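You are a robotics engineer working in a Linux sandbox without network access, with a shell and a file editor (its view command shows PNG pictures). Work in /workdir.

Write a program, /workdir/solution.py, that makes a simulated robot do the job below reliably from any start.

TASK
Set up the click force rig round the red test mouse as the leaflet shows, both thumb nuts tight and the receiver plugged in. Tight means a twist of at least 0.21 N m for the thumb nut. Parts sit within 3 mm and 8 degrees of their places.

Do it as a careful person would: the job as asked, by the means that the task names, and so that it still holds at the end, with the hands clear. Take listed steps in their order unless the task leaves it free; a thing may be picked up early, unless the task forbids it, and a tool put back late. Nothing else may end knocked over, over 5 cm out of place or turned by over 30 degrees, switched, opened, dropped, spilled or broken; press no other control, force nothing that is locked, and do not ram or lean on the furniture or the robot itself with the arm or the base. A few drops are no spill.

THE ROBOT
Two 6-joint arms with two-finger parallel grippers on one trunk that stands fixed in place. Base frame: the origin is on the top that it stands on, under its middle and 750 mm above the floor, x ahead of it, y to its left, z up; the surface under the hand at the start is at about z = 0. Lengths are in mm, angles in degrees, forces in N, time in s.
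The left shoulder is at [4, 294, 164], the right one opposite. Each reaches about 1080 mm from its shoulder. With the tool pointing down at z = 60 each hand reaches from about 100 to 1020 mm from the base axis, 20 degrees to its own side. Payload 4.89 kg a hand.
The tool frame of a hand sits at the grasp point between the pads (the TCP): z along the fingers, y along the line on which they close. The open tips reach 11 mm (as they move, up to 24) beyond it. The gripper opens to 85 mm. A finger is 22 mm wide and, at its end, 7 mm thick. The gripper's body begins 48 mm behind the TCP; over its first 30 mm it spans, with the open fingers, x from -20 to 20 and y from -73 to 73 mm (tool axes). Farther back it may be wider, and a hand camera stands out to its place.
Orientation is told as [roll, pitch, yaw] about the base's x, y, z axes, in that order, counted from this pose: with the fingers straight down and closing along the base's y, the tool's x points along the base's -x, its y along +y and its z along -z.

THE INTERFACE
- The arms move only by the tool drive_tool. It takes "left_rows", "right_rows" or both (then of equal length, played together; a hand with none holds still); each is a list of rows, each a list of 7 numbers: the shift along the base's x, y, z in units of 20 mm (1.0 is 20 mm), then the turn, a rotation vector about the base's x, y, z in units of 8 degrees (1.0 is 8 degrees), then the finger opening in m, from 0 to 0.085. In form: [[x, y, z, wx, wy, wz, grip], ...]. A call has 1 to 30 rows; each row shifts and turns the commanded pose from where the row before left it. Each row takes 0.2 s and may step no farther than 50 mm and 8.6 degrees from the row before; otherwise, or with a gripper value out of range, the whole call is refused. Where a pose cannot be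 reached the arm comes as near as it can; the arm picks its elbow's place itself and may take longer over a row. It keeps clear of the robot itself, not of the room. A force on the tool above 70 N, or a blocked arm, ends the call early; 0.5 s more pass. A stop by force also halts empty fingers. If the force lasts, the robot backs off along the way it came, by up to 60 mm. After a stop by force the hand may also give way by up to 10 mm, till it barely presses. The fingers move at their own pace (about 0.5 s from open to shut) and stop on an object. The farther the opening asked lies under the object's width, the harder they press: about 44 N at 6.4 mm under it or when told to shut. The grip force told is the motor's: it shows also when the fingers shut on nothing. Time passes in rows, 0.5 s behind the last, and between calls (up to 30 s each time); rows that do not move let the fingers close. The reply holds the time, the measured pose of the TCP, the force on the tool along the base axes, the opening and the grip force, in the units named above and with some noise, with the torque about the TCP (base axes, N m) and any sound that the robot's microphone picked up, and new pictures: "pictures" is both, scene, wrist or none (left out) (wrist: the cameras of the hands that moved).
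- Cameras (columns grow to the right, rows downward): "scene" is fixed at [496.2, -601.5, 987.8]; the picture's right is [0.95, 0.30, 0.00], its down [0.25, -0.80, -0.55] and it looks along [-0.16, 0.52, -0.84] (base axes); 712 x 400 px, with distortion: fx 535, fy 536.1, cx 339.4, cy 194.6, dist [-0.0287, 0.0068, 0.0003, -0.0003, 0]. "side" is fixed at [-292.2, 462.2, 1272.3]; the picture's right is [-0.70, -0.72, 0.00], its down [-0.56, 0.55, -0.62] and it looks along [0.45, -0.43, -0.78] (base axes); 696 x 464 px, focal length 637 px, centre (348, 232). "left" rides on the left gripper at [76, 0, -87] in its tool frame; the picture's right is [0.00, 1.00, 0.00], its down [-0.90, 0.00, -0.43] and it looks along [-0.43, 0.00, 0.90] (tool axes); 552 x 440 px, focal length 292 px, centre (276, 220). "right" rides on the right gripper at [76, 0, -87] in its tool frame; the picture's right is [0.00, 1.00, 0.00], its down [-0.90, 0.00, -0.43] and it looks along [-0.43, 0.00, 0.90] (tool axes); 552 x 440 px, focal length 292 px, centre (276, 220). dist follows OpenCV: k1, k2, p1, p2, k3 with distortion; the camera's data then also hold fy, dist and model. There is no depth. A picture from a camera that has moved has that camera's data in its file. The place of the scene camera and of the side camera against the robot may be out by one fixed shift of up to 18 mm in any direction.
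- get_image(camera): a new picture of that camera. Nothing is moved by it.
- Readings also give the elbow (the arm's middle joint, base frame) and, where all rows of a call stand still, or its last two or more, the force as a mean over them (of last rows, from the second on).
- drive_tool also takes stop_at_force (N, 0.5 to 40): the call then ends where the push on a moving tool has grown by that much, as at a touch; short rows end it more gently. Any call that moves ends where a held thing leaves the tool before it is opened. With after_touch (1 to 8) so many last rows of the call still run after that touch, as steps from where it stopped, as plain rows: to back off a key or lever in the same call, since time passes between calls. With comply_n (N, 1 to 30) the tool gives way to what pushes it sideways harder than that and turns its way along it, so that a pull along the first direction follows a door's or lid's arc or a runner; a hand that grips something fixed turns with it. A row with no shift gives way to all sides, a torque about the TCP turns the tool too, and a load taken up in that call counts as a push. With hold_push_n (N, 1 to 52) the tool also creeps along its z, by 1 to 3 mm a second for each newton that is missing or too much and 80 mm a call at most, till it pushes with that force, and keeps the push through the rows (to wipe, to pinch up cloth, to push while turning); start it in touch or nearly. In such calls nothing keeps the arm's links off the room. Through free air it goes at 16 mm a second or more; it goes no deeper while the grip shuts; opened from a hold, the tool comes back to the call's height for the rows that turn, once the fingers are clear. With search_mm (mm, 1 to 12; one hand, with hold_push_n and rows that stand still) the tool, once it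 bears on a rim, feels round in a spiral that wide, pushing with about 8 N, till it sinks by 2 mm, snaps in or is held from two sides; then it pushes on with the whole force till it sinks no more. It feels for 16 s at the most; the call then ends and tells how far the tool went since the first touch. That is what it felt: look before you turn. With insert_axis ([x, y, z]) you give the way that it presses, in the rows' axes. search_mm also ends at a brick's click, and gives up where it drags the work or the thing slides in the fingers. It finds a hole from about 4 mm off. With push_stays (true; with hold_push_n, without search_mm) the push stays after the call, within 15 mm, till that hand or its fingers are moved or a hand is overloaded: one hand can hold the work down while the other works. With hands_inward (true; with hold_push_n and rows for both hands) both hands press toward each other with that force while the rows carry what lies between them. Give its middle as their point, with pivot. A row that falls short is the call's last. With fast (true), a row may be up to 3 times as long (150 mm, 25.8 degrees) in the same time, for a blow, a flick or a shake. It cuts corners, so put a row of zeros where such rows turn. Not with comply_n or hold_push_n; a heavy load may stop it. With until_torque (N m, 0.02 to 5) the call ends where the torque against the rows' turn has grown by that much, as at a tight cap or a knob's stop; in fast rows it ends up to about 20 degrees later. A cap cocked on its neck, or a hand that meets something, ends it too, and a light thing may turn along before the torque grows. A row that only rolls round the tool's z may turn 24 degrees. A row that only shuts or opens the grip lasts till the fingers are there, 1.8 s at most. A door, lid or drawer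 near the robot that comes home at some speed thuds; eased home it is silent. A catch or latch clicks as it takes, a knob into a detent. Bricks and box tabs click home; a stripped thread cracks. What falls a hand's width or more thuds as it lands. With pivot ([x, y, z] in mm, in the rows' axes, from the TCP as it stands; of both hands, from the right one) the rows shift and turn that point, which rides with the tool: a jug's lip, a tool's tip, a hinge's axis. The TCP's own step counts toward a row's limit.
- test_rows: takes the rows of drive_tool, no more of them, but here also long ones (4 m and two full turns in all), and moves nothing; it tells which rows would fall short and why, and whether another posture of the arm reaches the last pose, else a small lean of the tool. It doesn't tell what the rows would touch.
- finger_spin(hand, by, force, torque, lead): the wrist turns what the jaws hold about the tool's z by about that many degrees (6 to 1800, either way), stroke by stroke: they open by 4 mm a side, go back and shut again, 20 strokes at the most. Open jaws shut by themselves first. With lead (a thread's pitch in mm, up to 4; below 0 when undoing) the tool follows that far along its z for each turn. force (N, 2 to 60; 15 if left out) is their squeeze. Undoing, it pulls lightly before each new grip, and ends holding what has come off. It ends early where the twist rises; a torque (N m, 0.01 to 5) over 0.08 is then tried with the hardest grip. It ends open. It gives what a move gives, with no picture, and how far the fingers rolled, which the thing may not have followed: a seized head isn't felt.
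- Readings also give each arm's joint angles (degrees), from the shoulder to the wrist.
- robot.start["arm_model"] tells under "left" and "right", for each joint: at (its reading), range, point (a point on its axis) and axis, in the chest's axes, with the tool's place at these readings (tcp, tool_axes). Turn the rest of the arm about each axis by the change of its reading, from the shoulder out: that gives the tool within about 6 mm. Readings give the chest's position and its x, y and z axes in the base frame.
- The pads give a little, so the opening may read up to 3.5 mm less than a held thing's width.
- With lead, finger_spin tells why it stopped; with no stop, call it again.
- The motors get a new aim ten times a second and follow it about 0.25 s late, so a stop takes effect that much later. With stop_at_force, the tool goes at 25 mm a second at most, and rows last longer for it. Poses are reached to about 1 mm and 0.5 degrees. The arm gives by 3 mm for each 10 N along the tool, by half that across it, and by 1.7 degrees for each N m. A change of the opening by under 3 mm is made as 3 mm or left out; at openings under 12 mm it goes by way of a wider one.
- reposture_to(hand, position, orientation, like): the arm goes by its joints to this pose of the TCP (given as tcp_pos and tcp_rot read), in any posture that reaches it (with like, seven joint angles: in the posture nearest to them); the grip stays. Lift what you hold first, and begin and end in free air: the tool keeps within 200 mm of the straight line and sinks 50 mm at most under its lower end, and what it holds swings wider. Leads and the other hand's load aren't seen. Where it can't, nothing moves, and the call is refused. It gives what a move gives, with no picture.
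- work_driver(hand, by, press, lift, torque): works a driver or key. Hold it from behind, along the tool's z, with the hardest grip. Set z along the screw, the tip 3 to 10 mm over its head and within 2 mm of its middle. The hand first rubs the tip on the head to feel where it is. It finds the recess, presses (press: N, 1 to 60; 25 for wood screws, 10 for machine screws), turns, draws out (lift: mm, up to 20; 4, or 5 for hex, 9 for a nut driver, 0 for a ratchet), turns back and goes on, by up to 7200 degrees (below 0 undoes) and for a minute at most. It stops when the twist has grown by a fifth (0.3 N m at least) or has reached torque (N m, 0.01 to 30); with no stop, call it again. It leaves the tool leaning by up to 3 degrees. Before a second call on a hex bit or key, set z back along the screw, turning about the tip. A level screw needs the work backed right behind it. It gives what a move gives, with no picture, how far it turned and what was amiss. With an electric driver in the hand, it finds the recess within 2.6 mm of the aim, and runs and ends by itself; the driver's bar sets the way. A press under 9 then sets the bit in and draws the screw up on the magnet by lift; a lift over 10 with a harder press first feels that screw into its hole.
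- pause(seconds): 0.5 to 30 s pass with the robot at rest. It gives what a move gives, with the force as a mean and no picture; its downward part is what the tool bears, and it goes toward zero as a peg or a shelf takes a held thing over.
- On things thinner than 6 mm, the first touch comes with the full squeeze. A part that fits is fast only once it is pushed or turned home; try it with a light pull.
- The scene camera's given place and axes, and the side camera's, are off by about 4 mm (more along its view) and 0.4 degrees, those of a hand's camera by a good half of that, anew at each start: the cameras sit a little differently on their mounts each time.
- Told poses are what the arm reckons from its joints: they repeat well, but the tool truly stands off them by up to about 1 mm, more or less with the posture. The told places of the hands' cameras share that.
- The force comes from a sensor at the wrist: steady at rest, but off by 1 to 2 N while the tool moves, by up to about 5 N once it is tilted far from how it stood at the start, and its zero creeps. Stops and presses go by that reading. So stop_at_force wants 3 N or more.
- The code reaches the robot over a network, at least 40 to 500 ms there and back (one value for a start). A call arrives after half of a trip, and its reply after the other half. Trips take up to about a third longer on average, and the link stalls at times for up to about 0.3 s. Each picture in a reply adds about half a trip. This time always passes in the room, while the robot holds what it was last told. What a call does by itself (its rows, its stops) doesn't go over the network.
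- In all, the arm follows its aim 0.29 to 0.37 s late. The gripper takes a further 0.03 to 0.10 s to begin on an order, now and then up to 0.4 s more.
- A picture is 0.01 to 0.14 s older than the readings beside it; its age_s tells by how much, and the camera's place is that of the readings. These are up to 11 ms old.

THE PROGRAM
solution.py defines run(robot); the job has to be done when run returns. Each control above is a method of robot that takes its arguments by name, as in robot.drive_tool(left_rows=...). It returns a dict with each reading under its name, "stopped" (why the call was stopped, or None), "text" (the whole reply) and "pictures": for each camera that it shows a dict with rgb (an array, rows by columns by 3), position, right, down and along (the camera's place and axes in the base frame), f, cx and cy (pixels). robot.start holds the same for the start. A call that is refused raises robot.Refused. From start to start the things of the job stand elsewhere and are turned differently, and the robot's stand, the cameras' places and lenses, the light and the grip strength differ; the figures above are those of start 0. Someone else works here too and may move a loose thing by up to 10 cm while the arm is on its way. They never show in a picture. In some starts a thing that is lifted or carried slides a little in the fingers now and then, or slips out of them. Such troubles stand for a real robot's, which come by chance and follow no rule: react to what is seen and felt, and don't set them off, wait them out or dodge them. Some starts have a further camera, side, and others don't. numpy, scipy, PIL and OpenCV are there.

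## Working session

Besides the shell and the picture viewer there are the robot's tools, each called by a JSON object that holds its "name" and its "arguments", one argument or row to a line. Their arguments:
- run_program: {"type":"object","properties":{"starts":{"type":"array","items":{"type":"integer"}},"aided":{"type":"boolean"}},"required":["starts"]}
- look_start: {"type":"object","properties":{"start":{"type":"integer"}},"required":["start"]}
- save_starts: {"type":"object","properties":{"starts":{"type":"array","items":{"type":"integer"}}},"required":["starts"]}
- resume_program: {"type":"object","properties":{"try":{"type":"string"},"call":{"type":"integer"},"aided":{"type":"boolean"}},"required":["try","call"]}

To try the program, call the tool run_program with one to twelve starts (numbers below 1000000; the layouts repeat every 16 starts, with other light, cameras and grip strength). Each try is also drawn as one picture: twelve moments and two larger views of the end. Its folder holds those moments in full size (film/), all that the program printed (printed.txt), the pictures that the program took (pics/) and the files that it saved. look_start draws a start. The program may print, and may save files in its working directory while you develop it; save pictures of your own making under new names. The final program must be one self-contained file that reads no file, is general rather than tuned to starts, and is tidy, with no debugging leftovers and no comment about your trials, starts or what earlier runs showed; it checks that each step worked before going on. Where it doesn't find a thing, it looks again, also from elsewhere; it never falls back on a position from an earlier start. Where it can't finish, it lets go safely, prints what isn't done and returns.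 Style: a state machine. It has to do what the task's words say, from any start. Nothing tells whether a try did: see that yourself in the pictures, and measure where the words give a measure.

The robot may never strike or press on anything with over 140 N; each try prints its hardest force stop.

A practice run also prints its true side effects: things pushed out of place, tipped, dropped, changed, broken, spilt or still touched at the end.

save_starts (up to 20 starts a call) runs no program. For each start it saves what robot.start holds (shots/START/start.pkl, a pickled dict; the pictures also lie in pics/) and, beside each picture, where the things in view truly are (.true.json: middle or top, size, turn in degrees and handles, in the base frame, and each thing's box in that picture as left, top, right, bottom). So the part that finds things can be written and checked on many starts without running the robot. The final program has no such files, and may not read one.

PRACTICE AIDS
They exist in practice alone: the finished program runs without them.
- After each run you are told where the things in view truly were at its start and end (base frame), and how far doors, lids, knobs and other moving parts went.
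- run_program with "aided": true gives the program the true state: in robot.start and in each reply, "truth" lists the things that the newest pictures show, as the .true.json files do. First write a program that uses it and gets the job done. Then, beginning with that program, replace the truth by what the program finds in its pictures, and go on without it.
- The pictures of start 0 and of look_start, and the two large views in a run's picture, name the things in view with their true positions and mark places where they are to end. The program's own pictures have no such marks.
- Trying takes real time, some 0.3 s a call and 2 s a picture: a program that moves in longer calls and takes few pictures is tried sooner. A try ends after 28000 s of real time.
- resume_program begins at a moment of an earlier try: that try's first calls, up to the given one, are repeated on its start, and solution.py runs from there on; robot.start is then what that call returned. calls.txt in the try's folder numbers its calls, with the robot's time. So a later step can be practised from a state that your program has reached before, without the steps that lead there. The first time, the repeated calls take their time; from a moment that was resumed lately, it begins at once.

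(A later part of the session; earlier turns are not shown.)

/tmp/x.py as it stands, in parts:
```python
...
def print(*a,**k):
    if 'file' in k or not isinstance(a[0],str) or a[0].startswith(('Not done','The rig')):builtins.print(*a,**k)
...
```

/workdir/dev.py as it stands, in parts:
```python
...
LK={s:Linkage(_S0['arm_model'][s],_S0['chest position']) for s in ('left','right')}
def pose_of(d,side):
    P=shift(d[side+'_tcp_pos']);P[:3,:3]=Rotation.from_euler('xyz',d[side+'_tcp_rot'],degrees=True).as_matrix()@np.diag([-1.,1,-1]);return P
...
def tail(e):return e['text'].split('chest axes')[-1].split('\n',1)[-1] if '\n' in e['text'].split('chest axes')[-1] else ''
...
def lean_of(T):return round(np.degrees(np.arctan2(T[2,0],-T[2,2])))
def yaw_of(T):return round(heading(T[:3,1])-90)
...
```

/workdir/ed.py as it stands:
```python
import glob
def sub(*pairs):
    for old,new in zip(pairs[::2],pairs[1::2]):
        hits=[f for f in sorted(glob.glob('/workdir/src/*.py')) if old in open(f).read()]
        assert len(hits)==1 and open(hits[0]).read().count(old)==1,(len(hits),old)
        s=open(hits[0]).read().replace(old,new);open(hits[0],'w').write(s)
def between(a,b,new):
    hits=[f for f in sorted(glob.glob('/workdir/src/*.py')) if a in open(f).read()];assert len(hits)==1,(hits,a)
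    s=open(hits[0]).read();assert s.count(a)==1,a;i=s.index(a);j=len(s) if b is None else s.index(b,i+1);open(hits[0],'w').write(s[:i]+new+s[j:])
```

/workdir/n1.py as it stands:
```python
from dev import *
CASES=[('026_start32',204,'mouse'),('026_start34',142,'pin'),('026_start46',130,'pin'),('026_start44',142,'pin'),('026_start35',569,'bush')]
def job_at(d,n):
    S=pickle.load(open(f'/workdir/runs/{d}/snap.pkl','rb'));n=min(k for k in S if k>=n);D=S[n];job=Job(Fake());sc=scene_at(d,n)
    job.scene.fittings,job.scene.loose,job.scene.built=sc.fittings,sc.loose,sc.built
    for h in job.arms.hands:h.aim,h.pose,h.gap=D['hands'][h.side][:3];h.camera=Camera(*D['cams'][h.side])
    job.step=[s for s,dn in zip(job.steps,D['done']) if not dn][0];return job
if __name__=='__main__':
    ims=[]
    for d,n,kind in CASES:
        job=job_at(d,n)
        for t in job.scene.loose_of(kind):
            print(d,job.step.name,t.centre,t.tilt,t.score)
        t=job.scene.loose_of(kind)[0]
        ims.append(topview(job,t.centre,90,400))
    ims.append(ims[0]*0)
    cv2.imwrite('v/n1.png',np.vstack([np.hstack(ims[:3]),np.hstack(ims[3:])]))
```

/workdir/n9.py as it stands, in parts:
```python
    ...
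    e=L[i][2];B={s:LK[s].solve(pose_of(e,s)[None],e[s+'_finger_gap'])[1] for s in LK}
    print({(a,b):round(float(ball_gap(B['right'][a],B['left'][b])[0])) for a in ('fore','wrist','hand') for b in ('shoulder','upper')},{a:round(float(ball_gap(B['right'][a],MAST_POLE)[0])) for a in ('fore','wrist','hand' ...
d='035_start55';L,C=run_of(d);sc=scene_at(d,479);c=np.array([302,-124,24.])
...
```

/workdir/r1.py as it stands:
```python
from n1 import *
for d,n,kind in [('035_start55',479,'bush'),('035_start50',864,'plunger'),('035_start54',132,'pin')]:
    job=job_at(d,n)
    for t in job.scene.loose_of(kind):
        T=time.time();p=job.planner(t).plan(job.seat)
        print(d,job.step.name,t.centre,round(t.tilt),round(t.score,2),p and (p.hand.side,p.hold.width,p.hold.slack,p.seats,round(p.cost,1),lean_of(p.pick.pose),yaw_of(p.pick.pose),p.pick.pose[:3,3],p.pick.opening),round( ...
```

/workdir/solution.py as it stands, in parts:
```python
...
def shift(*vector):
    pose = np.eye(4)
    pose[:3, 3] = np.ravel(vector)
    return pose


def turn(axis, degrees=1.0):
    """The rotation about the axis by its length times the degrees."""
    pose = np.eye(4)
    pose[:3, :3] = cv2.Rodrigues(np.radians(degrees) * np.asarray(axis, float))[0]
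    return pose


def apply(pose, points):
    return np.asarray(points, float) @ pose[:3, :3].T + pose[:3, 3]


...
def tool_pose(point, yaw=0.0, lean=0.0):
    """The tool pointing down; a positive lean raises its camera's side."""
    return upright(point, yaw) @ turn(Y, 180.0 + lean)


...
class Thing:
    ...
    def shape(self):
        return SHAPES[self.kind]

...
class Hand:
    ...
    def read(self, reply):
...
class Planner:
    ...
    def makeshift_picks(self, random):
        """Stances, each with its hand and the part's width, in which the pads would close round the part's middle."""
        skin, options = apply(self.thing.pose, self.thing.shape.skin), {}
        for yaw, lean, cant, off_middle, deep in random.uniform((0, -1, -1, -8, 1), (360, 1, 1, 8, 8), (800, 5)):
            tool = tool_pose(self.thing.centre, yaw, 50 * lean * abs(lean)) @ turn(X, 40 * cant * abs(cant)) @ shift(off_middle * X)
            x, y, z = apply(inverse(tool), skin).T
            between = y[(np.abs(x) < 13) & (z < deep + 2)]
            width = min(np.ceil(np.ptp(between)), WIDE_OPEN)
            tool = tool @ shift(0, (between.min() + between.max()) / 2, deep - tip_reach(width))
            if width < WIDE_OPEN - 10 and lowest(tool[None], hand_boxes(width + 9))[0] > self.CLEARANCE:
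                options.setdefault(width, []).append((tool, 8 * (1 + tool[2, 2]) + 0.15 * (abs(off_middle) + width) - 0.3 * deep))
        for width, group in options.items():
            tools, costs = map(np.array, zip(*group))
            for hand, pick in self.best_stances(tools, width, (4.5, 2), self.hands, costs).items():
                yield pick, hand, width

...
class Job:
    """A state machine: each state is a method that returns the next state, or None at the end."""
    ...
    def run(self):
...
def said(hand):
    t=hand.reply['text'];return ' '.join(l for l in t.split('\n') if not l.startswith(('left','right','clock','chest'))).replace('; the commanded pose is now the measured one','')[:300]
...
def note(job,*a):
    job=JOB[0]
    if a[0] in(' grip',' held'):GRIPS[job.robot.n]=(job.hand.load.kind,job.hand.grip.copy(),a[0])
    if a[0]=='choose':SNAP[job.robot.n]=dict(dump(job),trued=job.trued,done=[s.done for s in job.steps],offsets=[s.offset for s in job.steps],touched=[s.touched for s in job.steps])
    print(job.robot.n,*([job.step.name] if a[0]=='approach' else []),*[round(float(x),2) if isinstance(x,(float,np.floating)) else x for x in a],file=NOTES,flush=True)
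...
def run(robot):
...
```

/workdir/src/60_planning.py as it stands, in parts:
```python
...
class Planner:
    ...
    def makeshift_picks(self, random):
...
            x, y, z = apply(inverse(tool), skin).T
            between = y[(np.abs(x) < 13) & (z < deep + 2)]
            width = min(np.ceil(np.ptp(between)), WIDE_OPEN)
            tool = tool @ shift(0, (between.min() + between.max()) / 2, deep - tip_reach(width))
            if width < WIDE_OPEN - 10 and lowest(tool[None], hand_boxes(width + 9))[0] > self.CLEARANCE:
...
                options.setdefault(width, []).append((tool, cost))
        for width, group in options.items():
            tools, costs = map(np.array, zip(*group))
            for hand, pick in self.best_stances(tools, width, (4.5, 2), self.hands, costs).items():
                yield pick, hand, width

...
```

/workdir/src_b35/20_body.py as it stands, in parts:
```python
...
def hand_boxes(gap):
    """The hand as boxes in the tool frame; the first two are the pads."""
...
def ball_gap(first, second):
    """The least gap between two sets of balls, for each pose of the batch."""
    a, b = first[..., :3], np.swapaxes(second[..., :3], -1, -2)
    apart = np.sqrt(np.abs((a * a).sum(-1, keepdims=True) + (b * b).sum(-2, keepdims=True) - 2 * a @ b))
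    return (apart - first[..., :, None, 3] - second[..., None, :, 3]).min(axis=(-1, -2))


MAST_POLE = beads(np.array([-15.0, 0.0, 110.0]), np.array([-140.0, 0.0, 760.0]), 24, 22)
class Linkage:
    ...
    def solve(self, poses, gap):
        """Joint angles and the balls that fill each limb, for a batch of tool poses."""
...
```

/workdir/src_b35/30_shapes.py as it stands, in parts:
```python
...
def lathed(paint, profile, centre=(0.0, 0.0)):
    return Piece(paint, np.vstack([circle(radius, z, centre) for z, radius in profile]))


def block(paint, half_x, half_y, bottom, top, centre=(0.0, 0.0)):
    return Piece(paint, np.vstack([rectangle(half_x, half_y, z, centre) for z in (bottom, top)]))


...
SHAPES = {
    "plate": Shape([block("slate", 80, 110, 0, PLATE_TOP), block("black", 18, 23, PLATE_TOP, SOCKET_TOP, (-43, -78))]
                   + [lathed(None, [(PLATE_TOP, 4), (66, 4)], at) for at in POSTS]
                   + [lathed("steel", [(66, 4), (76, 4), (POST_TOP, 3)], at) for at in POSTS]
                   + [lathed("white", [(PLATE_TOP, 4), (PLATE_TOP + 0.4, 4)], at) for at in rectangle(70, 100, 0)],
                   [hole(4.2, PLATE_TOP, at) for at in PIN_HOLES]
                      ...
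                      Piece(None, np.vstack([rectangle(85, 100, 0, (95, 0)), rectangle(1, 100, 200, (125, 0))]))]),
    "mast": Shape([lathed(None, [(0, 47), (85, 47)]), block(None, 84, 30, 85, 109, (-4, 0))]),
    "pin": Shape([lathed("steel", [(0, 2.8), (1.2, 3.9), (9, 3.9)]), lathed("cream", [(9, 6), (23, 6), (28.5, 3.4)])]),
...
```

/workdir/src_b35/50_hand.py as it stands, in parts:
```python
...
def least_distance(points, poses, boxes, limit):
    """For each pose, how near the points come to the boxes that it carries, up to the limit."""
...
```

```bash
cd /workdir && cat src/47_scene*
```

```text
class Patch:
    """A patch of one paint in a view: its outline, and its middle, length and heading on the table."""

    def __init__(self, view, pixels):
        self.view, self.hull = view, cv2.convexHull(pixels).astype(np.float32)
        (x, y), sides, yaw = cv2.minAreaRect(view.on_level(self.hull[:, 0], 12.0)[:, :2].astype(np.float32))
        self.spot, self.width, self.length = np.array([x, y, 12.0]), min(sides), max(sides)
        self.middle, self.yaw = view.project(self.spot), yaw + 90 * (sides[1] > sides[0])

    def likeness(self, hull):
        """How well it matches another convex outline: their common area over their joint area."""
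        common = cv2.intersectConvexConvex(self.hull, hull)[0]
        return common / (cv2.contourArea(self.hull) + cv2.contourArea(hull) - common + 1e-6)

    def likeness_to(self, points):
        return self.likeness(cv2.convexHull(self.view.project(points).astype(np.float32)))


def crossing(first, second):
    """Where the lines of sight to two patches come nearest to each other, and by how much they miss there."""
    rays = [unit(patch.spot - patch.view.eye) for patch in (first, second)]
    reaches = np.linalg.lstsq(np.c_[rays[0], -rays[1]], second.view.eye - first.view.eye, rcond=None)[0]
    ends = [patch.view.eye + reach * ray for patch, reach, ray in zip((first, second), reaches, rays)]
    return np.mean(ends, axis=0), np.linalg.norm(ends[0] - ends[1]) if rays[0] @ rays[1] < 0.98 else np.inf


def poses_like(kind, patches, centre):
    """A few poses near the centre, at any attitude, in which a part would look like the patches."""
    shape, random = SHAPES[kind], np.random.default_rng(0)

    def likeness(pose):
        return np.mean([patch.likeness_to(apply(pose, shape.points - shape.centre)) for patch in patches])

    starts = [shift(centre) @ turn(vector) for vector in Rotation.random(300, random_state=0).as_rotvec(degrees=True)]
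    for pose in sorted(starts, key=likeness, reverse=True)[:14 if PARTS[kind].symmetry else 6]:
        best = likeness(pose)
        if best > 0.35:
            for spread in np.geomspace(12, 2, 120):
                trial = pose @ shift(random.normal(0, shape.radius * spread / 200, 3)) @ turn(random.normal(0, spread, 3))
                best, pose = max((best, pose), (likeness(trial), trial), key=lambda option: option[0])
            yield pose @ shift(-shape.centre)


def level_freedoms(thing):
    """The ways in which a thing at rest on a level surface can be out of place."""
    is_round = thing.kind in PARTS and not PARTS[thing.kind].symmetry and abs(thing.pose[2, 2]) > 0.999
    return sliding(X, Y) + ([] if is_round else turning(thing, Z))


def overlap(first, second):
    """How deep two things would lie in each other."""
    if np.linalg.norm(first.centre - second.centre) > first.shape.radius + second.shape.radius:
        return 0.0
    small, large = sorted((first, second), key=lambda thing: thing.shape.radius)
    points = apply(inverse(large.pose) @ small.pose, np.vstack([small.shape.skin] + [piece.centre for piece in small.shape.pieces]))
    return max(-(points @ piece.planes[:, :3].T + piece.planes[:, 3]).max(axis=1).min() for piece in large.shape.pieces)


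def holder_under(thing):
    """The holder, in a list, where the thing is the receiver standing in it."""
    stands = thing.kind == "receiver" and thing.tilt < 1 and abs(thing.pose[2, 3] - HOLDER_FLOOR) < 1
    return [Thing("holder", raised(thing.pose, -HOLDER_FLOOR))] if stands else []


class Scene:
    """Where everything is: the fittings of the workplace, the loose parts and the parts built into the rig."""
    CREDIBLE, LIKELY, CERTAIN, EXACT = 0.4, 0.5, 0.64, 0.7  # scores of a fit
    WORK_RADIUS = 540.0

    def __init__(self):
        self.fittings = {"mast": Thing("mast", np.eye(4))}
        self.loose, self.built = [], []
        self.holder_emptied = False

    @property
    def things(self):
        return [*self.fittings.values(), *self.built, *self.loose]

    def ground(self, point):
        """The height of the level surface under the point."""
        for kind in ("plate", "rack", "holder"):
            if kind in self.fittings:
                low, high = SHAPES[kind].boxes[0]
                local = apply(inverse(self.fittings[kind].pose), point)
                if (low < local)[:2].all() and (local < high)[:2].all():
                    return float(high[2])
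        return 0.0

    def is_possible(self, thing):
        """Whether a part can rest like this: not on a brink, and not inside something else."""
        if holder_under(thing):
            return not self.holder_emptied or distance(thing.pose, self.fittings["holder"].pose) < HOLDER_FLOOR + 2
        return (len({self.ground(spot) for spot in thing.centre + circle(4, count=4)}) == 1
                and all(overlap(thing, other) < 2 for other in [*self.fittings.values(), *self.built]))

    def guesses(self, paint, patch):
        """The parts, in every way that they can rest, that a patch of paint might be, and how like it they look."""
        if paint == "white":  # of a standing pin, often only the top is lit
            pose = raised(shift(patch.view.on_level(patch.middle, 26.0)), -26.0)
            yield Thing("pin", pose), 0.2 + patch.likeness_to(apply(pose, circle(5, 26.0)))
        for kind, part in PARTS.items():
            if part.paint != paint or not 0.2 < patch.length / (2 * SHAPES[kind].radius) < 1.5:
                continue
            rests = [(tilt, spin) for tilt in part.tilts for spin in ((0, 90) if tilt and part.symmetry else (0,))]
            for (tilt, spin), level in itertools.product(rests, (0.0, PLATE_TOP, RACK_TOP)):
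                in_holder = kind == "receiver" and tilt == 0
                attitude, floor = turn(Y, tilt) @ turn(Z, spin), level + HOLDER_FLOOR * in_holder
                height = Thing(kind, resting_pose(kind, attitude, 0, (0, 0, floor))).centre[2]
                x, y, _ = patch.view.on_level(patch.middle, height)
                if level != (0.0 if in_holder else self.ground((x, y, 0))):
                    continue
                if in_holder:
                    yaws = range(-75, 90, 30)
                elif not part.symmetry and tilt % 180 == 0:
                    yaws = [0]
                else:
                    halved = part.reversible or (part.symmetry == 180 and tilt == 0)
                    turns = np.arange(0, 180 if halved else 360, 180 if SHAPES[kind].radius > 30 else 45)
                    yaws = patch.yaw + turns
                for angle in yaws:
                    pose = resting_pose(kind, attitude, angle, (x, y, floor))
                    yield Thing(kind, pose), 0.1 * (tilt % 180 == 0) + patch.likeness_to(apply(pose, SHAPES[kind].points))

    def weigh(self, thing, views, reach, others):
        """The thing fitted to its best views, scored by its edges and its paint; None where they show too little."""
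        results = []
        for view in sorted(views, key=lambda view: np.linalg.norm(view.eye - thing.centre)):
            if len(results) < 3 and view.overlooks(thing.centre, thing.shape.radius):
                found = fit(thing, [view], level_freedoms(thing), reach, others + holder_under(thing))
                result = Thing(thing.kind, found.pose, found.score * min(1.0, 0.5 + found.share / 1.6),
                               found.share ** 2 * view.scale(thing.centre))
                if found.share > 0.4:
                    result.score *= view.painted_share(result) if thing.kind in PARTS else 1.0
                    results.append(result)
        if not results:
            return None
        best = max(results, key=lambda result: result.sharpness * result.score)
        best.score = np.average([result.score for result in results], weights=[result.sharpness for result in results])
        return best

    def patches(self, view, paint):
        """The patches of a paint in the work area that are not on the rig's or the workplace's own surfaces."""
        plate = self.fittings["plate"]
        alike = ("leaflet", "mast") if paint == "black" else ("leaflet",)
        margin = int(1000 / view.eye[2])
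        ignored = view.silhouette([thing for thing in self.fittings.values() if thing.kind in alike]
                                  + [thing for thing in self.built if PARTS[thing.kind].paint == paint], margin)
        if paint == "white":
            bright = [piece.points for piece in plate.shape.pieces[2:]] + LETTERING
            ignored |= view.cover([apply(plate.pose, points) for points in bright], margin)
        patches = []
        for strength, span in itertools.product(range(1, int(view.paints[paint].max()) + 1), (3, 11)):
            mask = ((view.paints[paint] >= strength) & ~ignored).astype(np.uint8)
            groups = cv2.connectedComponents(cv2.dilate(mask, np.ones((span, span), np.uint8)))[1] * mask
            for rows, columns in value_indices(groups, ignore_value=0).values():
                if len(rows) > 14:
                    patch = Patch(view, np.c_[columns, rows].astype(np.int32))
                    if (view.overlooks(patch.spot) and np.linalg.norm(patch.spot - plate.centre) < self.WORK_RADIUS
                            and patch.width > 3 and all(patch.likeness(other.hull) < 0.7 for other in patches)):
                        patches.append(patch)
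        return patches

    def discover(self, views, known):
        """Parts that account for the patches of paint that nothing known accounts for."""
        found, standing = [], [*self.fittings.values(), *self.built]
        for paint, view in itertools.product(dict.fromkeys(part.paint for part in PARTS.values()), views):
            for patch in self.patches(view, paint):
                sure = [thing for thing in known + found if thing.score > self.CERTAIN
                        and (PARTS[thing.kind].paint == paint or paint in ("white", "black"))]
                if view.covers(sure, patch.middle):
                    continue
                guesses = dict(self.guesses(paint, patch))
                options = []
                for guess in sorted(guesses, key=guesses.get, reverse=True)[:14]:
                    if guesses[guess] < 0.33 or (options and options[-1].score > 0.85):
                        break
                    option = self.weigh(guess, [view], np.clip(guess.shape.radius / 5, 4, 12), standing)
                    if option and option.score > self.CREDIBLE:
                        options.append(option)
                for option in sorted(options, key=lambda thing: -thing.score)[:3]:
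                    option = self.weigh(option, views, 3, standing + [thing for thing in sure if overlap(thing, option) < 2])
                    if option and self.is_possible(option):
                        found.append(option)
        return found

    def discover_propped(self, kind, new_views, old_views):
        """Adds a part of this kind that rests on or against other things, if a new view and some other show it."""
        shape, views, options = SHAPES[kind], new_views + old_views, []
        others = [thing for thing in self.things
                  if thing not in self.loose or thing.score > (self.EXACT if thing.kind == kind else self.CERTAIN)]
        odd = [patch for view in views for patch in self.patches(view, PARTS[kind].paint)
               if not view.covers(set(others) & set(self.loose), patch.middle)]
        pairs = {}
        for pair in itertools.takewhile(lambda pair: pair[0].view in new_views, itertools.combinations(odd, 2)):
            centre, miss = crossing(*pair)
            sizes = [cv2.minEnclosingCircle(patch.hull)[1] / patch.view.scale(centre) / shape.radius for patch in pair]
            if miss < 2 + shape.radius / 4 and 0 < centre[2] < 110 and 0.5 < min(sizes) <= max(sizes) < 1.25:
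                pairs[pair] = miss / shape.radius + np.abs(np.subtract(sizes, 0.95)).sum()
        tried = []
        for pair in sorted(pairs, key=pairs.get):
            centre, both = crossing(*pair)[0], [patch.view for patch in pair]
            if len(tried) < 5 and sum(np.linalg.norm(centre - other) < shape.radius for other in tried) < 2:
                tried.append(centre)
                options += [self.fit_freely(Thing(kind, pose), both, others) for pose in poses_like(kind, pair, centre)]
                if any(thing.score > self.EXACT for thing in options):
                    break
        options = [self.fit_freely(thing, [view for view in views if view.overlooks(thing.centre)], others)
                   for thing in sorted(options, key=lambda thing: -thing.score)[:3] if thing.score > self.CREDIBLE]
        best = max(options, key=lambda thing: thing.score, default=None)
        note(None, ' propped', len(pairs), *([best.centre, best.tilt, best.score] if best else []))  # DEV
        if best and best.score > max([self.LIKELY] + [rival.score + 0.05 for rival in self.loose if overlap(best, rival) > 2]):
            yaw, spot = heading((best.pose @ best.at_rest.T)[:3, 0]), (*best.centre[:2], self.ground(best.centre))
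            level = resting_pose(kind, best.at_rest, yaw, spot)
            if np.abs(apply(best.pose - level, shape.points)).max() < 2 + shape.radius / 20:
                best.pose = level
            self.forget_at(best)
            self.loose.append(best)

    @staticmethod
    def fit_freely(thing, views, others):
        """The thing fitted to the views in all six freedoms; it scores only if it then bears on something."""
        slides, turns = sliding(*thing.pose[:3, :3].T), turning(thing, X, Y, Z)
        for freedoms, reach in ((slides[2:], thing.shape.height / 8), (slides, 3), (turns, 4), (slides + turns, 0), (slides + turns, 0)):
            found = fit(thing, views, freedoms, reach, others)
            thing = Thing(thing.kind, found.pose, 0.0)
        skin = apply(thing.pose, thing.shape.skin)
        near = cKDTree(np.vstack([apply(other.pose, other.shape.skin) for other in others])).query(skin, distance_upper_bound=6)[0]
        if skin[:, 2].min() > -3 and min(skin[:, 2].min(), near.min()) < 6:
            thing.score = found.score * min(1.0, found.edges / 60) * np.mean([view.painted_share(thing, others) for view in views])
        return thing

    def update(self, views):
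        """Brings the loose things up to date with what the views show."""
        rack = self.fittings.get("rack")
        again = rack and self.weigh(rack, views, 4, self.things)
        if rack is None or (again and again.score < 0.3):
            rack = find_by_holes("rack", RACK_HOLES, RACK_TOP, views) or rack
        if rack:
            self.fittings["rack"] = rack

        unseen, seen = [], []
        for thing in self.loose:
            again = self.weigh(thing, views, 4, self.things)
            if again is None or (again.sharpness < 0.55 and again.score < thing.score):
                unseen.append(thing)
            else:
                seen.append(again)
        ranked = sorted(seen + unseen + self.discover(views, seen), key=lambda thing: -thing.score)
        self.loose, before = [], self.loose
        for thing in ranked:
            thing.failures = max([0] + [old.failures for old in before if np.linalg.norm(old.centre - thing.centre) < 10])
            surplus = sum(other.kind == thing.kind for other in self.loose + self.built) >= PARTS[thing.kind].count
            if thing.score > (self.CERTAIN if surplus else self.CREDIBLE) \
                    and all(overlap(thing, other) < 2 for other in self.loose):
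                self.loose.append(thing)
        for thing in reversed(self.loose):
            for holder in holder_under(thing):
                self.fittings["holder"] = self.weigh(holder, views, 6, [thing]) or holder

    def loose_of(self, kind):
        return [thing for thing in self.loose if thing.kind == kind]

    def take(self, thing):
        self.loose.remove(thing)
        self.holder_emptied |= bool(holder_under(thing))

    def forget_at(self, thing):
        self.loose = [other for other in self.loose if overlap(thing, other) < 2]

    def build(self, thing):
        self.forget_at(thing)
        self.built.append(thing)

    def nearest(self, thing, within):
        """The loose part of the same kind that is now about where the thing was, or None."""
        apart = {other: np.linalg.norm(other.centre - thing.centre) for other in self.loose_of(thing.kind)}
        return min((other for other in apart if apart[other] < within), key=apart.get, default=None)
```

```bash
cd /workdir && export OMP_NUM_THREADS=1 && cat > final.sh <<'EOF'
cd /workdir; cat src/*.py | grep -v '# DEV$' > solution.py; printf '\n\ndef run(robot):\n    Job(robot).run()\n' >> solution.py; python -m py_compile solution.py && wc -l solution.py
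EOF
python - <<'EOF'
from ed import *
sub('''        """Stances, each with its hand and the part's width, in which the pads would close round the part's middle."""
        skin, options = apply(self.thing.pose, self.thing.shape.skin), {}
        for yaw, lean, cant, off_middle, deep in random.uniform((0, -1, -1, -8, 1), (360, 1, 1, 8, 8), (800, 5)):
            tool = tool_pose(self.thing.centre, yaw, 50 * lean * abs(lean)) @ turn(X, 40 * cant * abs(cant)) @ shift(off_middle * X)
''','''        """Stances, each with its hand and the part's width, in which the pads would close round the part's axis."""
        thing, options = self.thing, {}
        skin, spare = apply(thing.pose, thing.shape.skin), max(thing.shape.height / 2 - 6, 0)
        for yaw, lean, cant, off_middle, deep, along in random.uniform((0, -1, -1, -8, 1, -spare), (360, 1, 1, 8, 8, spare), (800, 6)):
            tool = tool_pose(thing.centre + along * thing.pose[:3, 2], yaw, 50 * lean * abs(lean))
            tool = tool @ turn(X, 40 * cant * abs(cant)) @ shift(off_middle * X)
''','''                options.setdefault(width, []).append((tool, 8 * (1 + tool[2, 2]) + 0.15 * (abs(off_middle) + width) - 0.3 * deep))
''','''                cost = 8 * (1 + tool[2, 2]) + 0.15 * (abs(off_middle) + abs(along) + width) - 0.3 * deep
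                options.setdefault(width, []).append((tool, cost))
''')
EOF
python r1.py; sh final.sh
```

```text
035_start55 bush 2 [ 300.93 -124.22   24.  ] 180 0.9 ('left', np.float64(20.0), np.float64(20.0), False, np.float64(10.2), -27, -86, array([ 291.34, -116.96,   46.94]), np.float64(24.0)) 29.9
035_start50 plunger 2 [283.87 -76.09  21.86] 81 0.8 ('right', np.float64(42.0), np.float64(42.0), False, np.float64(13.0), 3, 72, array([269.39, -79.68,  46.14]), np.float64(51.0)) 30.5
035_start54 locating pin 4 [19.7  62.45  6.  ] 90 0.8 ('right', 28.5, 0.0, False, np.float64(10.9), 45, 87, array([20.18, 72.34, 26.51]), np.float64(42.5)) 4.9
2356 solution.py
```

```bash
cd /workdir && export OMP_NUM_THREADS=1 && python - <<'EOF'
from ed import *
sub('block(None, 84, 30, 85, 109, (-4, 0))','block(None, 90, 36, 79, 115, (-4, 0))')
EOF
python r1.py; cat p3.py | cut -c1-220; grep -n "TROUBLE\|plan" runs/035_start54/notes.txt | sed -n 1,40p | cut -c1-170
```

```text
035_start55 bush 2 [ 300.93 -124.22   24.  ] 180 0.9 ('left', np.float64(20.0), np.float64(20.0), False, np.float64(10.2), -27, -86, array([ 291.34, -116.96,   46.94]), np.float64(24.0)) 23.4
035_start50 plunger 2 [283.87 -76.09  21.86] 81 0.8 ('right', np.float64(42.0), np.float64(42.0), False, np.float64(13.0), 3, 72, array([269.39, -79.68,  46.14]), np.float64(51.0)) 25.8
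035_start54 locating pin 4 [19.7  62.45  6.  ] 90 0.8 ('right', 28.5, 0.0, False, np.float64(10.9), 45, 87, array([20.18, 72.34, 26.51]), np.float64(42.5)) 3.9
from dev import *
for n in map(int,sys.argv[1:]):
    job=layout(n);out=[];t=time.time()
    for s in job.steps:
        job.step=s
        for k in range(4):
            p=None
            for th in sorted(job.scene.loose_of(s.kind),key=lambda t:-t.score):
                p=job.planner(th).plan(job.seat)
                if p:break
            if not p:out.append(s.name+' NONE');break
            if p.pick.cost>3 or not p.seats or p.put.cost>4:out.append('%s%s %.1f/%.1f/%.1f l%d m%.1f'%(s.name[-8:],'' if p.seats else '(down)' if p.hold.bears else '(drag)',p.pick.cost,p.put.cost,p.cost,lean_of(p.pick.p
            job.scene.loose.remove(th)
            if p.seats:job.occupy_seat();break
            job.scene.loose.append(Thing(s.kind,p.put.pose@p.grip))
    print(n,round(time.time()-t),'; '.join(out))
7:42  plan left [190.44 158.55  14.25] [190.44 158.55  36.  ] [ 0.  0. 36.] True 2.04 26.0
26:66  plan left [390.6   88.7   14.25] [390.6  88.7  36. ] [ 0.  0. 36.] True 0.84 26.0
45:90  plan right [49.23 62.18 14.25] [50.03 65.15 38.32] [-16.5    0.    34.72] True 5.34 26.0
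52:101 TROUBLE test drop
56:104  plan left [ 44.42 122.24  14.25] [ 44.42 122.24  36.  ] [ 0.  0. 36.] True 2.38 26.0
75:132  plan right [19.7  62.45  6.  ] [20.18 72.34 26.51] [ -7.5  -14.25  21.5 ] False 10.86 42.5
78:140 TROUBLE the fingers met something on their way down
82:144  plan right [19.99 61.58  6.  ] [20.82 71.45 26.51] [ -7.5  -14.25  21.5 ] False 9.77 42.5
85:150 TROUBLE the fingers met something on their way down
89:154  plan right [19.88 61.84  6.  ] [28.48 71.17 25.84] [-11.8  -11.16  16.5 ] False 13.07 35.0
90:156 TROUBLE there is no room to take the part
94:160  plan right [19.47 61.39  6.  ] [28.21 70.59 25.84] [-11.97 -10.78  16.32] False 13.8 35.0
95:162 TROUBLE there is no room to take the part
99:166  plan right [19.49 61.56  6.  ] [28.22 70.76 25.84] [-11.97 -10.78  16.32] False 13.44 35.0
102:170 TROUBLE the fingers met something on their way down
106:174  plan right [19.33 61.41  6.  ] [20.68 65.57 27.53] [11.26 13.22 18.76] False 11.75 38.0
109:178 TROUBLE the fingers met something on their way down
114:182  plan right [18.73 62.36  6.  ] [19.3  72.25 26.51] [ -7.5  -14.25  21.5 ] False 9.93 42.5
117:187 TROUBLE the fingers met something on their way down
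122:191  plan right [19.85 61.8   6.  ] [20.7  71.66 26.51] [ -7.5  -14.25  21.5 ] False 9.61 42.5
125:197 TROUBLE the fingers met something on their way down
129:201  plan right [19.9  62.21  6.  ] [24.12 66.89 28.72] [-12.47 -12.94  17.92] False 12.01 38.0
132:206 TROUBLE the fingers met something on their way down
136:210  plan right [19.41 61.94  6.  ] [25.18 70.52 26.91] [11.37 12.59 17.7 ] False 12.71 37.0
139:214 TROUBLE the fingers met something on their way down
```

```bash
cd /workdir && export OMP_NUM_THREADS=1 && python - <<'EOF'
from ed import *
sub('block(None, 90, 36, 79, 115, (-4, 0))','block(None, 84, 30, 85, 109, (-4, 0))')
EOF
cat > r2.py <<'EOF'
from n1 import *
L=pickle.load(open('runs/035_start54/log.pkl','rb'))
for i in (140,150,170,178,187,197,206,214):
    n,kw,e=L[i];P=pose_of(e,'right');g=e['right_finger_gap'];B=hand_boxes(g)
    d=[[round(float(least_distance(p.skin(),P[None],B[k:k+1],40)[0])) for k in range(len(B))] for p in SHAPES['mast'].pieces]
    j,limbs=LK['right'].solve(P[None],g)
    print(i,P[:3,3],lean_of(P),yaw_of(P),g,d,{k:round(float(ball_gap(v,MAST_POLE)[0])) for k,v in limbs.items()});print('   ',tail(e)[:300].replace('\n',' | '),e['text'].split('\n')[0][:300])
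EOF
python r2.py
```

```text
140 [20.  71.4 60.6] 45 87 42.9 [[4, 15, 10, 21, 27, 36, 32, 40, 40, 40, 40, 40, 40, 40, 40, 40], [36, 34, 39, 37, 40, 40, 40, 40, 40, 40, 40, 40, 40, 40, 40, 40]] {'shoulder': 318, 'upper': 80, 'fore': 122, 'wrist': 115, 'hand': 48}
     clock: 334.9
150 [21.  72.  59.8] 45 87 42.9 [[4, 16, 11, 22, 28, 37, 33, 40, 40, 40, 40, 40, 40, 40, 40, 40], [37, 35, 40, 38, 40, 40, 40, 40, 40, 40, 40, 40, 40, 40, 40, 40]] {'shoulder': 317, 'upper': 79, 'fore': 124, 'wrist': 117, 'hand': 49}
     clock: 369.4
170 [27.5 70.4 63.7] 47 47 34.6 [[17, 0, 23, 7, 38, 25, 40, 30, 40, 39, 40, 40, 40, 40, 40, 40], [40, 22, 40, 22, 40, 15, 40, 13, 40, 27, 40, 26, 31, 40, 40, 40]] {'shoulder': 287, 'upper': 106, 'fore': 197, 'wrist': 142, 'hand': 52}
     clock: 452.5
178 [18.8 66.9 65.7] -28 -116 38.9 [[2, 11, 8, 17, 18, 24, 22, 28, 30, 35, 40, 40, 40, 40, 40, 40], [21, 40, 21, 40, 15, 40, 14, 40, 21, 40, 25, 40, 28, 40, 40, 40]] {'shoulder': 305, 'upper': 150, 'fore': 150, 'wrist': 60, 'hand': 32}
     clock: 484.9
187 [19.7 71.7 59.4] 45 86 42.9 [[4, 15, 11, 21, 28, 36, 33, 40, 40, 40, 40, 40, 40, 40, 40, 40], [38, 35, 40, 38, 40, 40, 40, 40, 40, 40, 40, 40, 40, 40, 40, 40]] {'shoulder': 317, 'upper': 80, 'fore': 125, 'wrist': 116, 'hand': 49}
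     clock: 522.3
197 [19.5 73.3 58.7] 45 87 42.9 [[5, 16, 12, 22, 29, 38, 34, 40, 40, 40, 40, 40, 40, 40, 40, 40], [39, 37, 40, 40, 40, 40, 40, 40, 40, 40, 40, 40, 40, 40, 40, 40]] {'shoulder': 317, 'upper': 79, 'fore': 123, 'wrist': 117, 'hand': 51}
     clock: 557.8
206 [26.  65.9 65.1] 35 62 38.0 [[9, 4, 15, 10, 26, 23, 30, 27, 38, 35, 40, 40, 40, 40, 40, 40], [38, 21, 40, 21, 40, 14, 40, 13, 40, 21, 40, 27, 26, 40, 40, 40]] {'shoulder': 296, 'upper': 133, 'fore': 174, 'wrist': 96, 'hand': 32}
     clock: 590.6
214 [25.7 70.4 62.1] -42 -123 37.0 [[3, 14, 10, 20, 26, 35, 32, 39, 39, 40, 40, 40, 40, 40, 40, 40], [25, 40, 25, 40, 19, 40, 17, 40, 29, 40, 31, 40, 33, 40, 40, 40]] {'shoulder': 294, 'upper': 108, 'fore': 179, 'wrist': 126, 'hand': 56}
     clock: 623.7
```

```bash
cd /workdir && export OMP_NUM_THREADS=1 && grep -n '"mast": Shape' src/*.py && python - <<'EOF'
from ed import *
sub('lathed(None, [(0, 47), (85, 47)])','lathed(None, [(0, 47), (8, 52), (85, 52)])')
EOF
python r1.py; (python p3.py 0 1 2 3 4 5 6 7 > a.txt 2>&1 &  python p3.py 8 9 10 11 12 13 14 15 > b.txt 2>&1; wait); cat a.txt b.txt | cut -c1-330
```

```text
src/30_shapes.py:113:    "mast": Shape([lathed(None, [(0, 47), (85, 47)]), block(None, 84, 30, 85, 109, (-4, 0))]),
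035_start55 bush 2 [ 300.93 -124.22   24.  ] 180 0.9 ('left', np.float64(20.0), np.float64(20.0), False, np.float64(10.2), -27, -86, array([ 291.34, -116.96,   46.94]), np.float64(24.0)) 26.0
035_start50 plunger 2 [283.87 -76.09  21.86] 81 0.8 ('right', np.float64(42.0), np.float64(42.0), False, np.float64(13.0), 3, 72, array([269.39, -79.68,  46.14]), np.float64(51.0)) 25.7
035_start54 locating pin 4 [19.7  62.45  6.  ] 90 0.8 ('right', 28.5, 0.0, False, np.float64(12.5), 41, 87, array([20.13, 71.26, 26.82]), np.float64(33.5)) 6.3
0 7 lunger 1(down) 0.4/0.2/2.2 l0 m7.0
1 6 bridge(drag) 1.0/0.5/11.7 l50 m7.0
2 7 mb nut 2(down) 0.9/0.3/4.3 l36 m7.0; lunger 1(down) 0.4/0.3/2.0 l0 m7.0
3 24 mouse(drag) 1.7/0.3/6.0 l0 m7.0; mouse(drag) 0.3/2.6/4.7 l0 m7.0; mouse 3.6/0.4/4.7 l0 m7.0
4 3 
5 5 lunger 2(down) 0.3/0.3/2.3 l0 m7.0
6 9 mb nut 1(down) 2.2/0.4/6.4 l45 m7.0; mb nut 2(down) 0.7/0.3/3.8 l30 m7.0; lunger 1(down) 0.8/0.3/2.4 l0 m7.0
7 6 mb nut 2(down) 0.7/0.3/4.2 l36 m7.0; lunger 2 3.9/0.5/11.4 l41 m4.5
8 13 mb nut 1(down) 0.5/0.4/3.6 l30 m7.0; lunger 1(down) 1.8/0.4/7.8 l0 m7.0; lunger 2(down) 0.3/0.6/2.5 l0 m7.0
9 6 lunger 1(down) 0.4/0.4/2.1 l0 m7.0; lunger 2(down) 0.6/0.4/2.2 l0 m7.0
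10 10 mb nut 2(down) 0.8/0.3/2.8 l15 m7.0; bush 2(down) 0.5/0.8/8.3 l50 m7.0; bush 2(down) 0.7/0.5/5.3 l50 m7.0; lunger 1(down) 0.5/0.3/2.1 l0 m7.0
11 10 bush 2(down) 1.9/0.5/9.3 l50 m7.0; bush 2(down) 0.4/0.5/5.2 l50 m7.0; lunger 2(down) 0.6/0.3/2.7 l0 m7.0
12 6 lunger 2(down) 1.0/0.4/3.1 l0 m7.0
13 5 lunger 2(down) 0.3/0.3/1.6 l0 m7.0
14 3 
15 6 lunger 1(down) 1.2/0.5/3.5 l15 m7.0
```

```bash
cd /workdir && sh final.sh && python - <<'EOF'
import ast,re
s=open('solution.py').read()
print('note(' in s, 'said(' in s, 'open(' in re.sub(r'reopen\(','',s), 'truth' in s, max(map(len,s.split('\n'))))
EOF
python -m pyflakes solution.py 2>&1 | head; tail -8 solution.py
```

```text
2356 solution.py
False False False False 137
python3.13: No module named pyflakes
        return self.finish

    def finish(self):
        self.arms.rest_both()


def run(robot):
    Job(robot).run()
```

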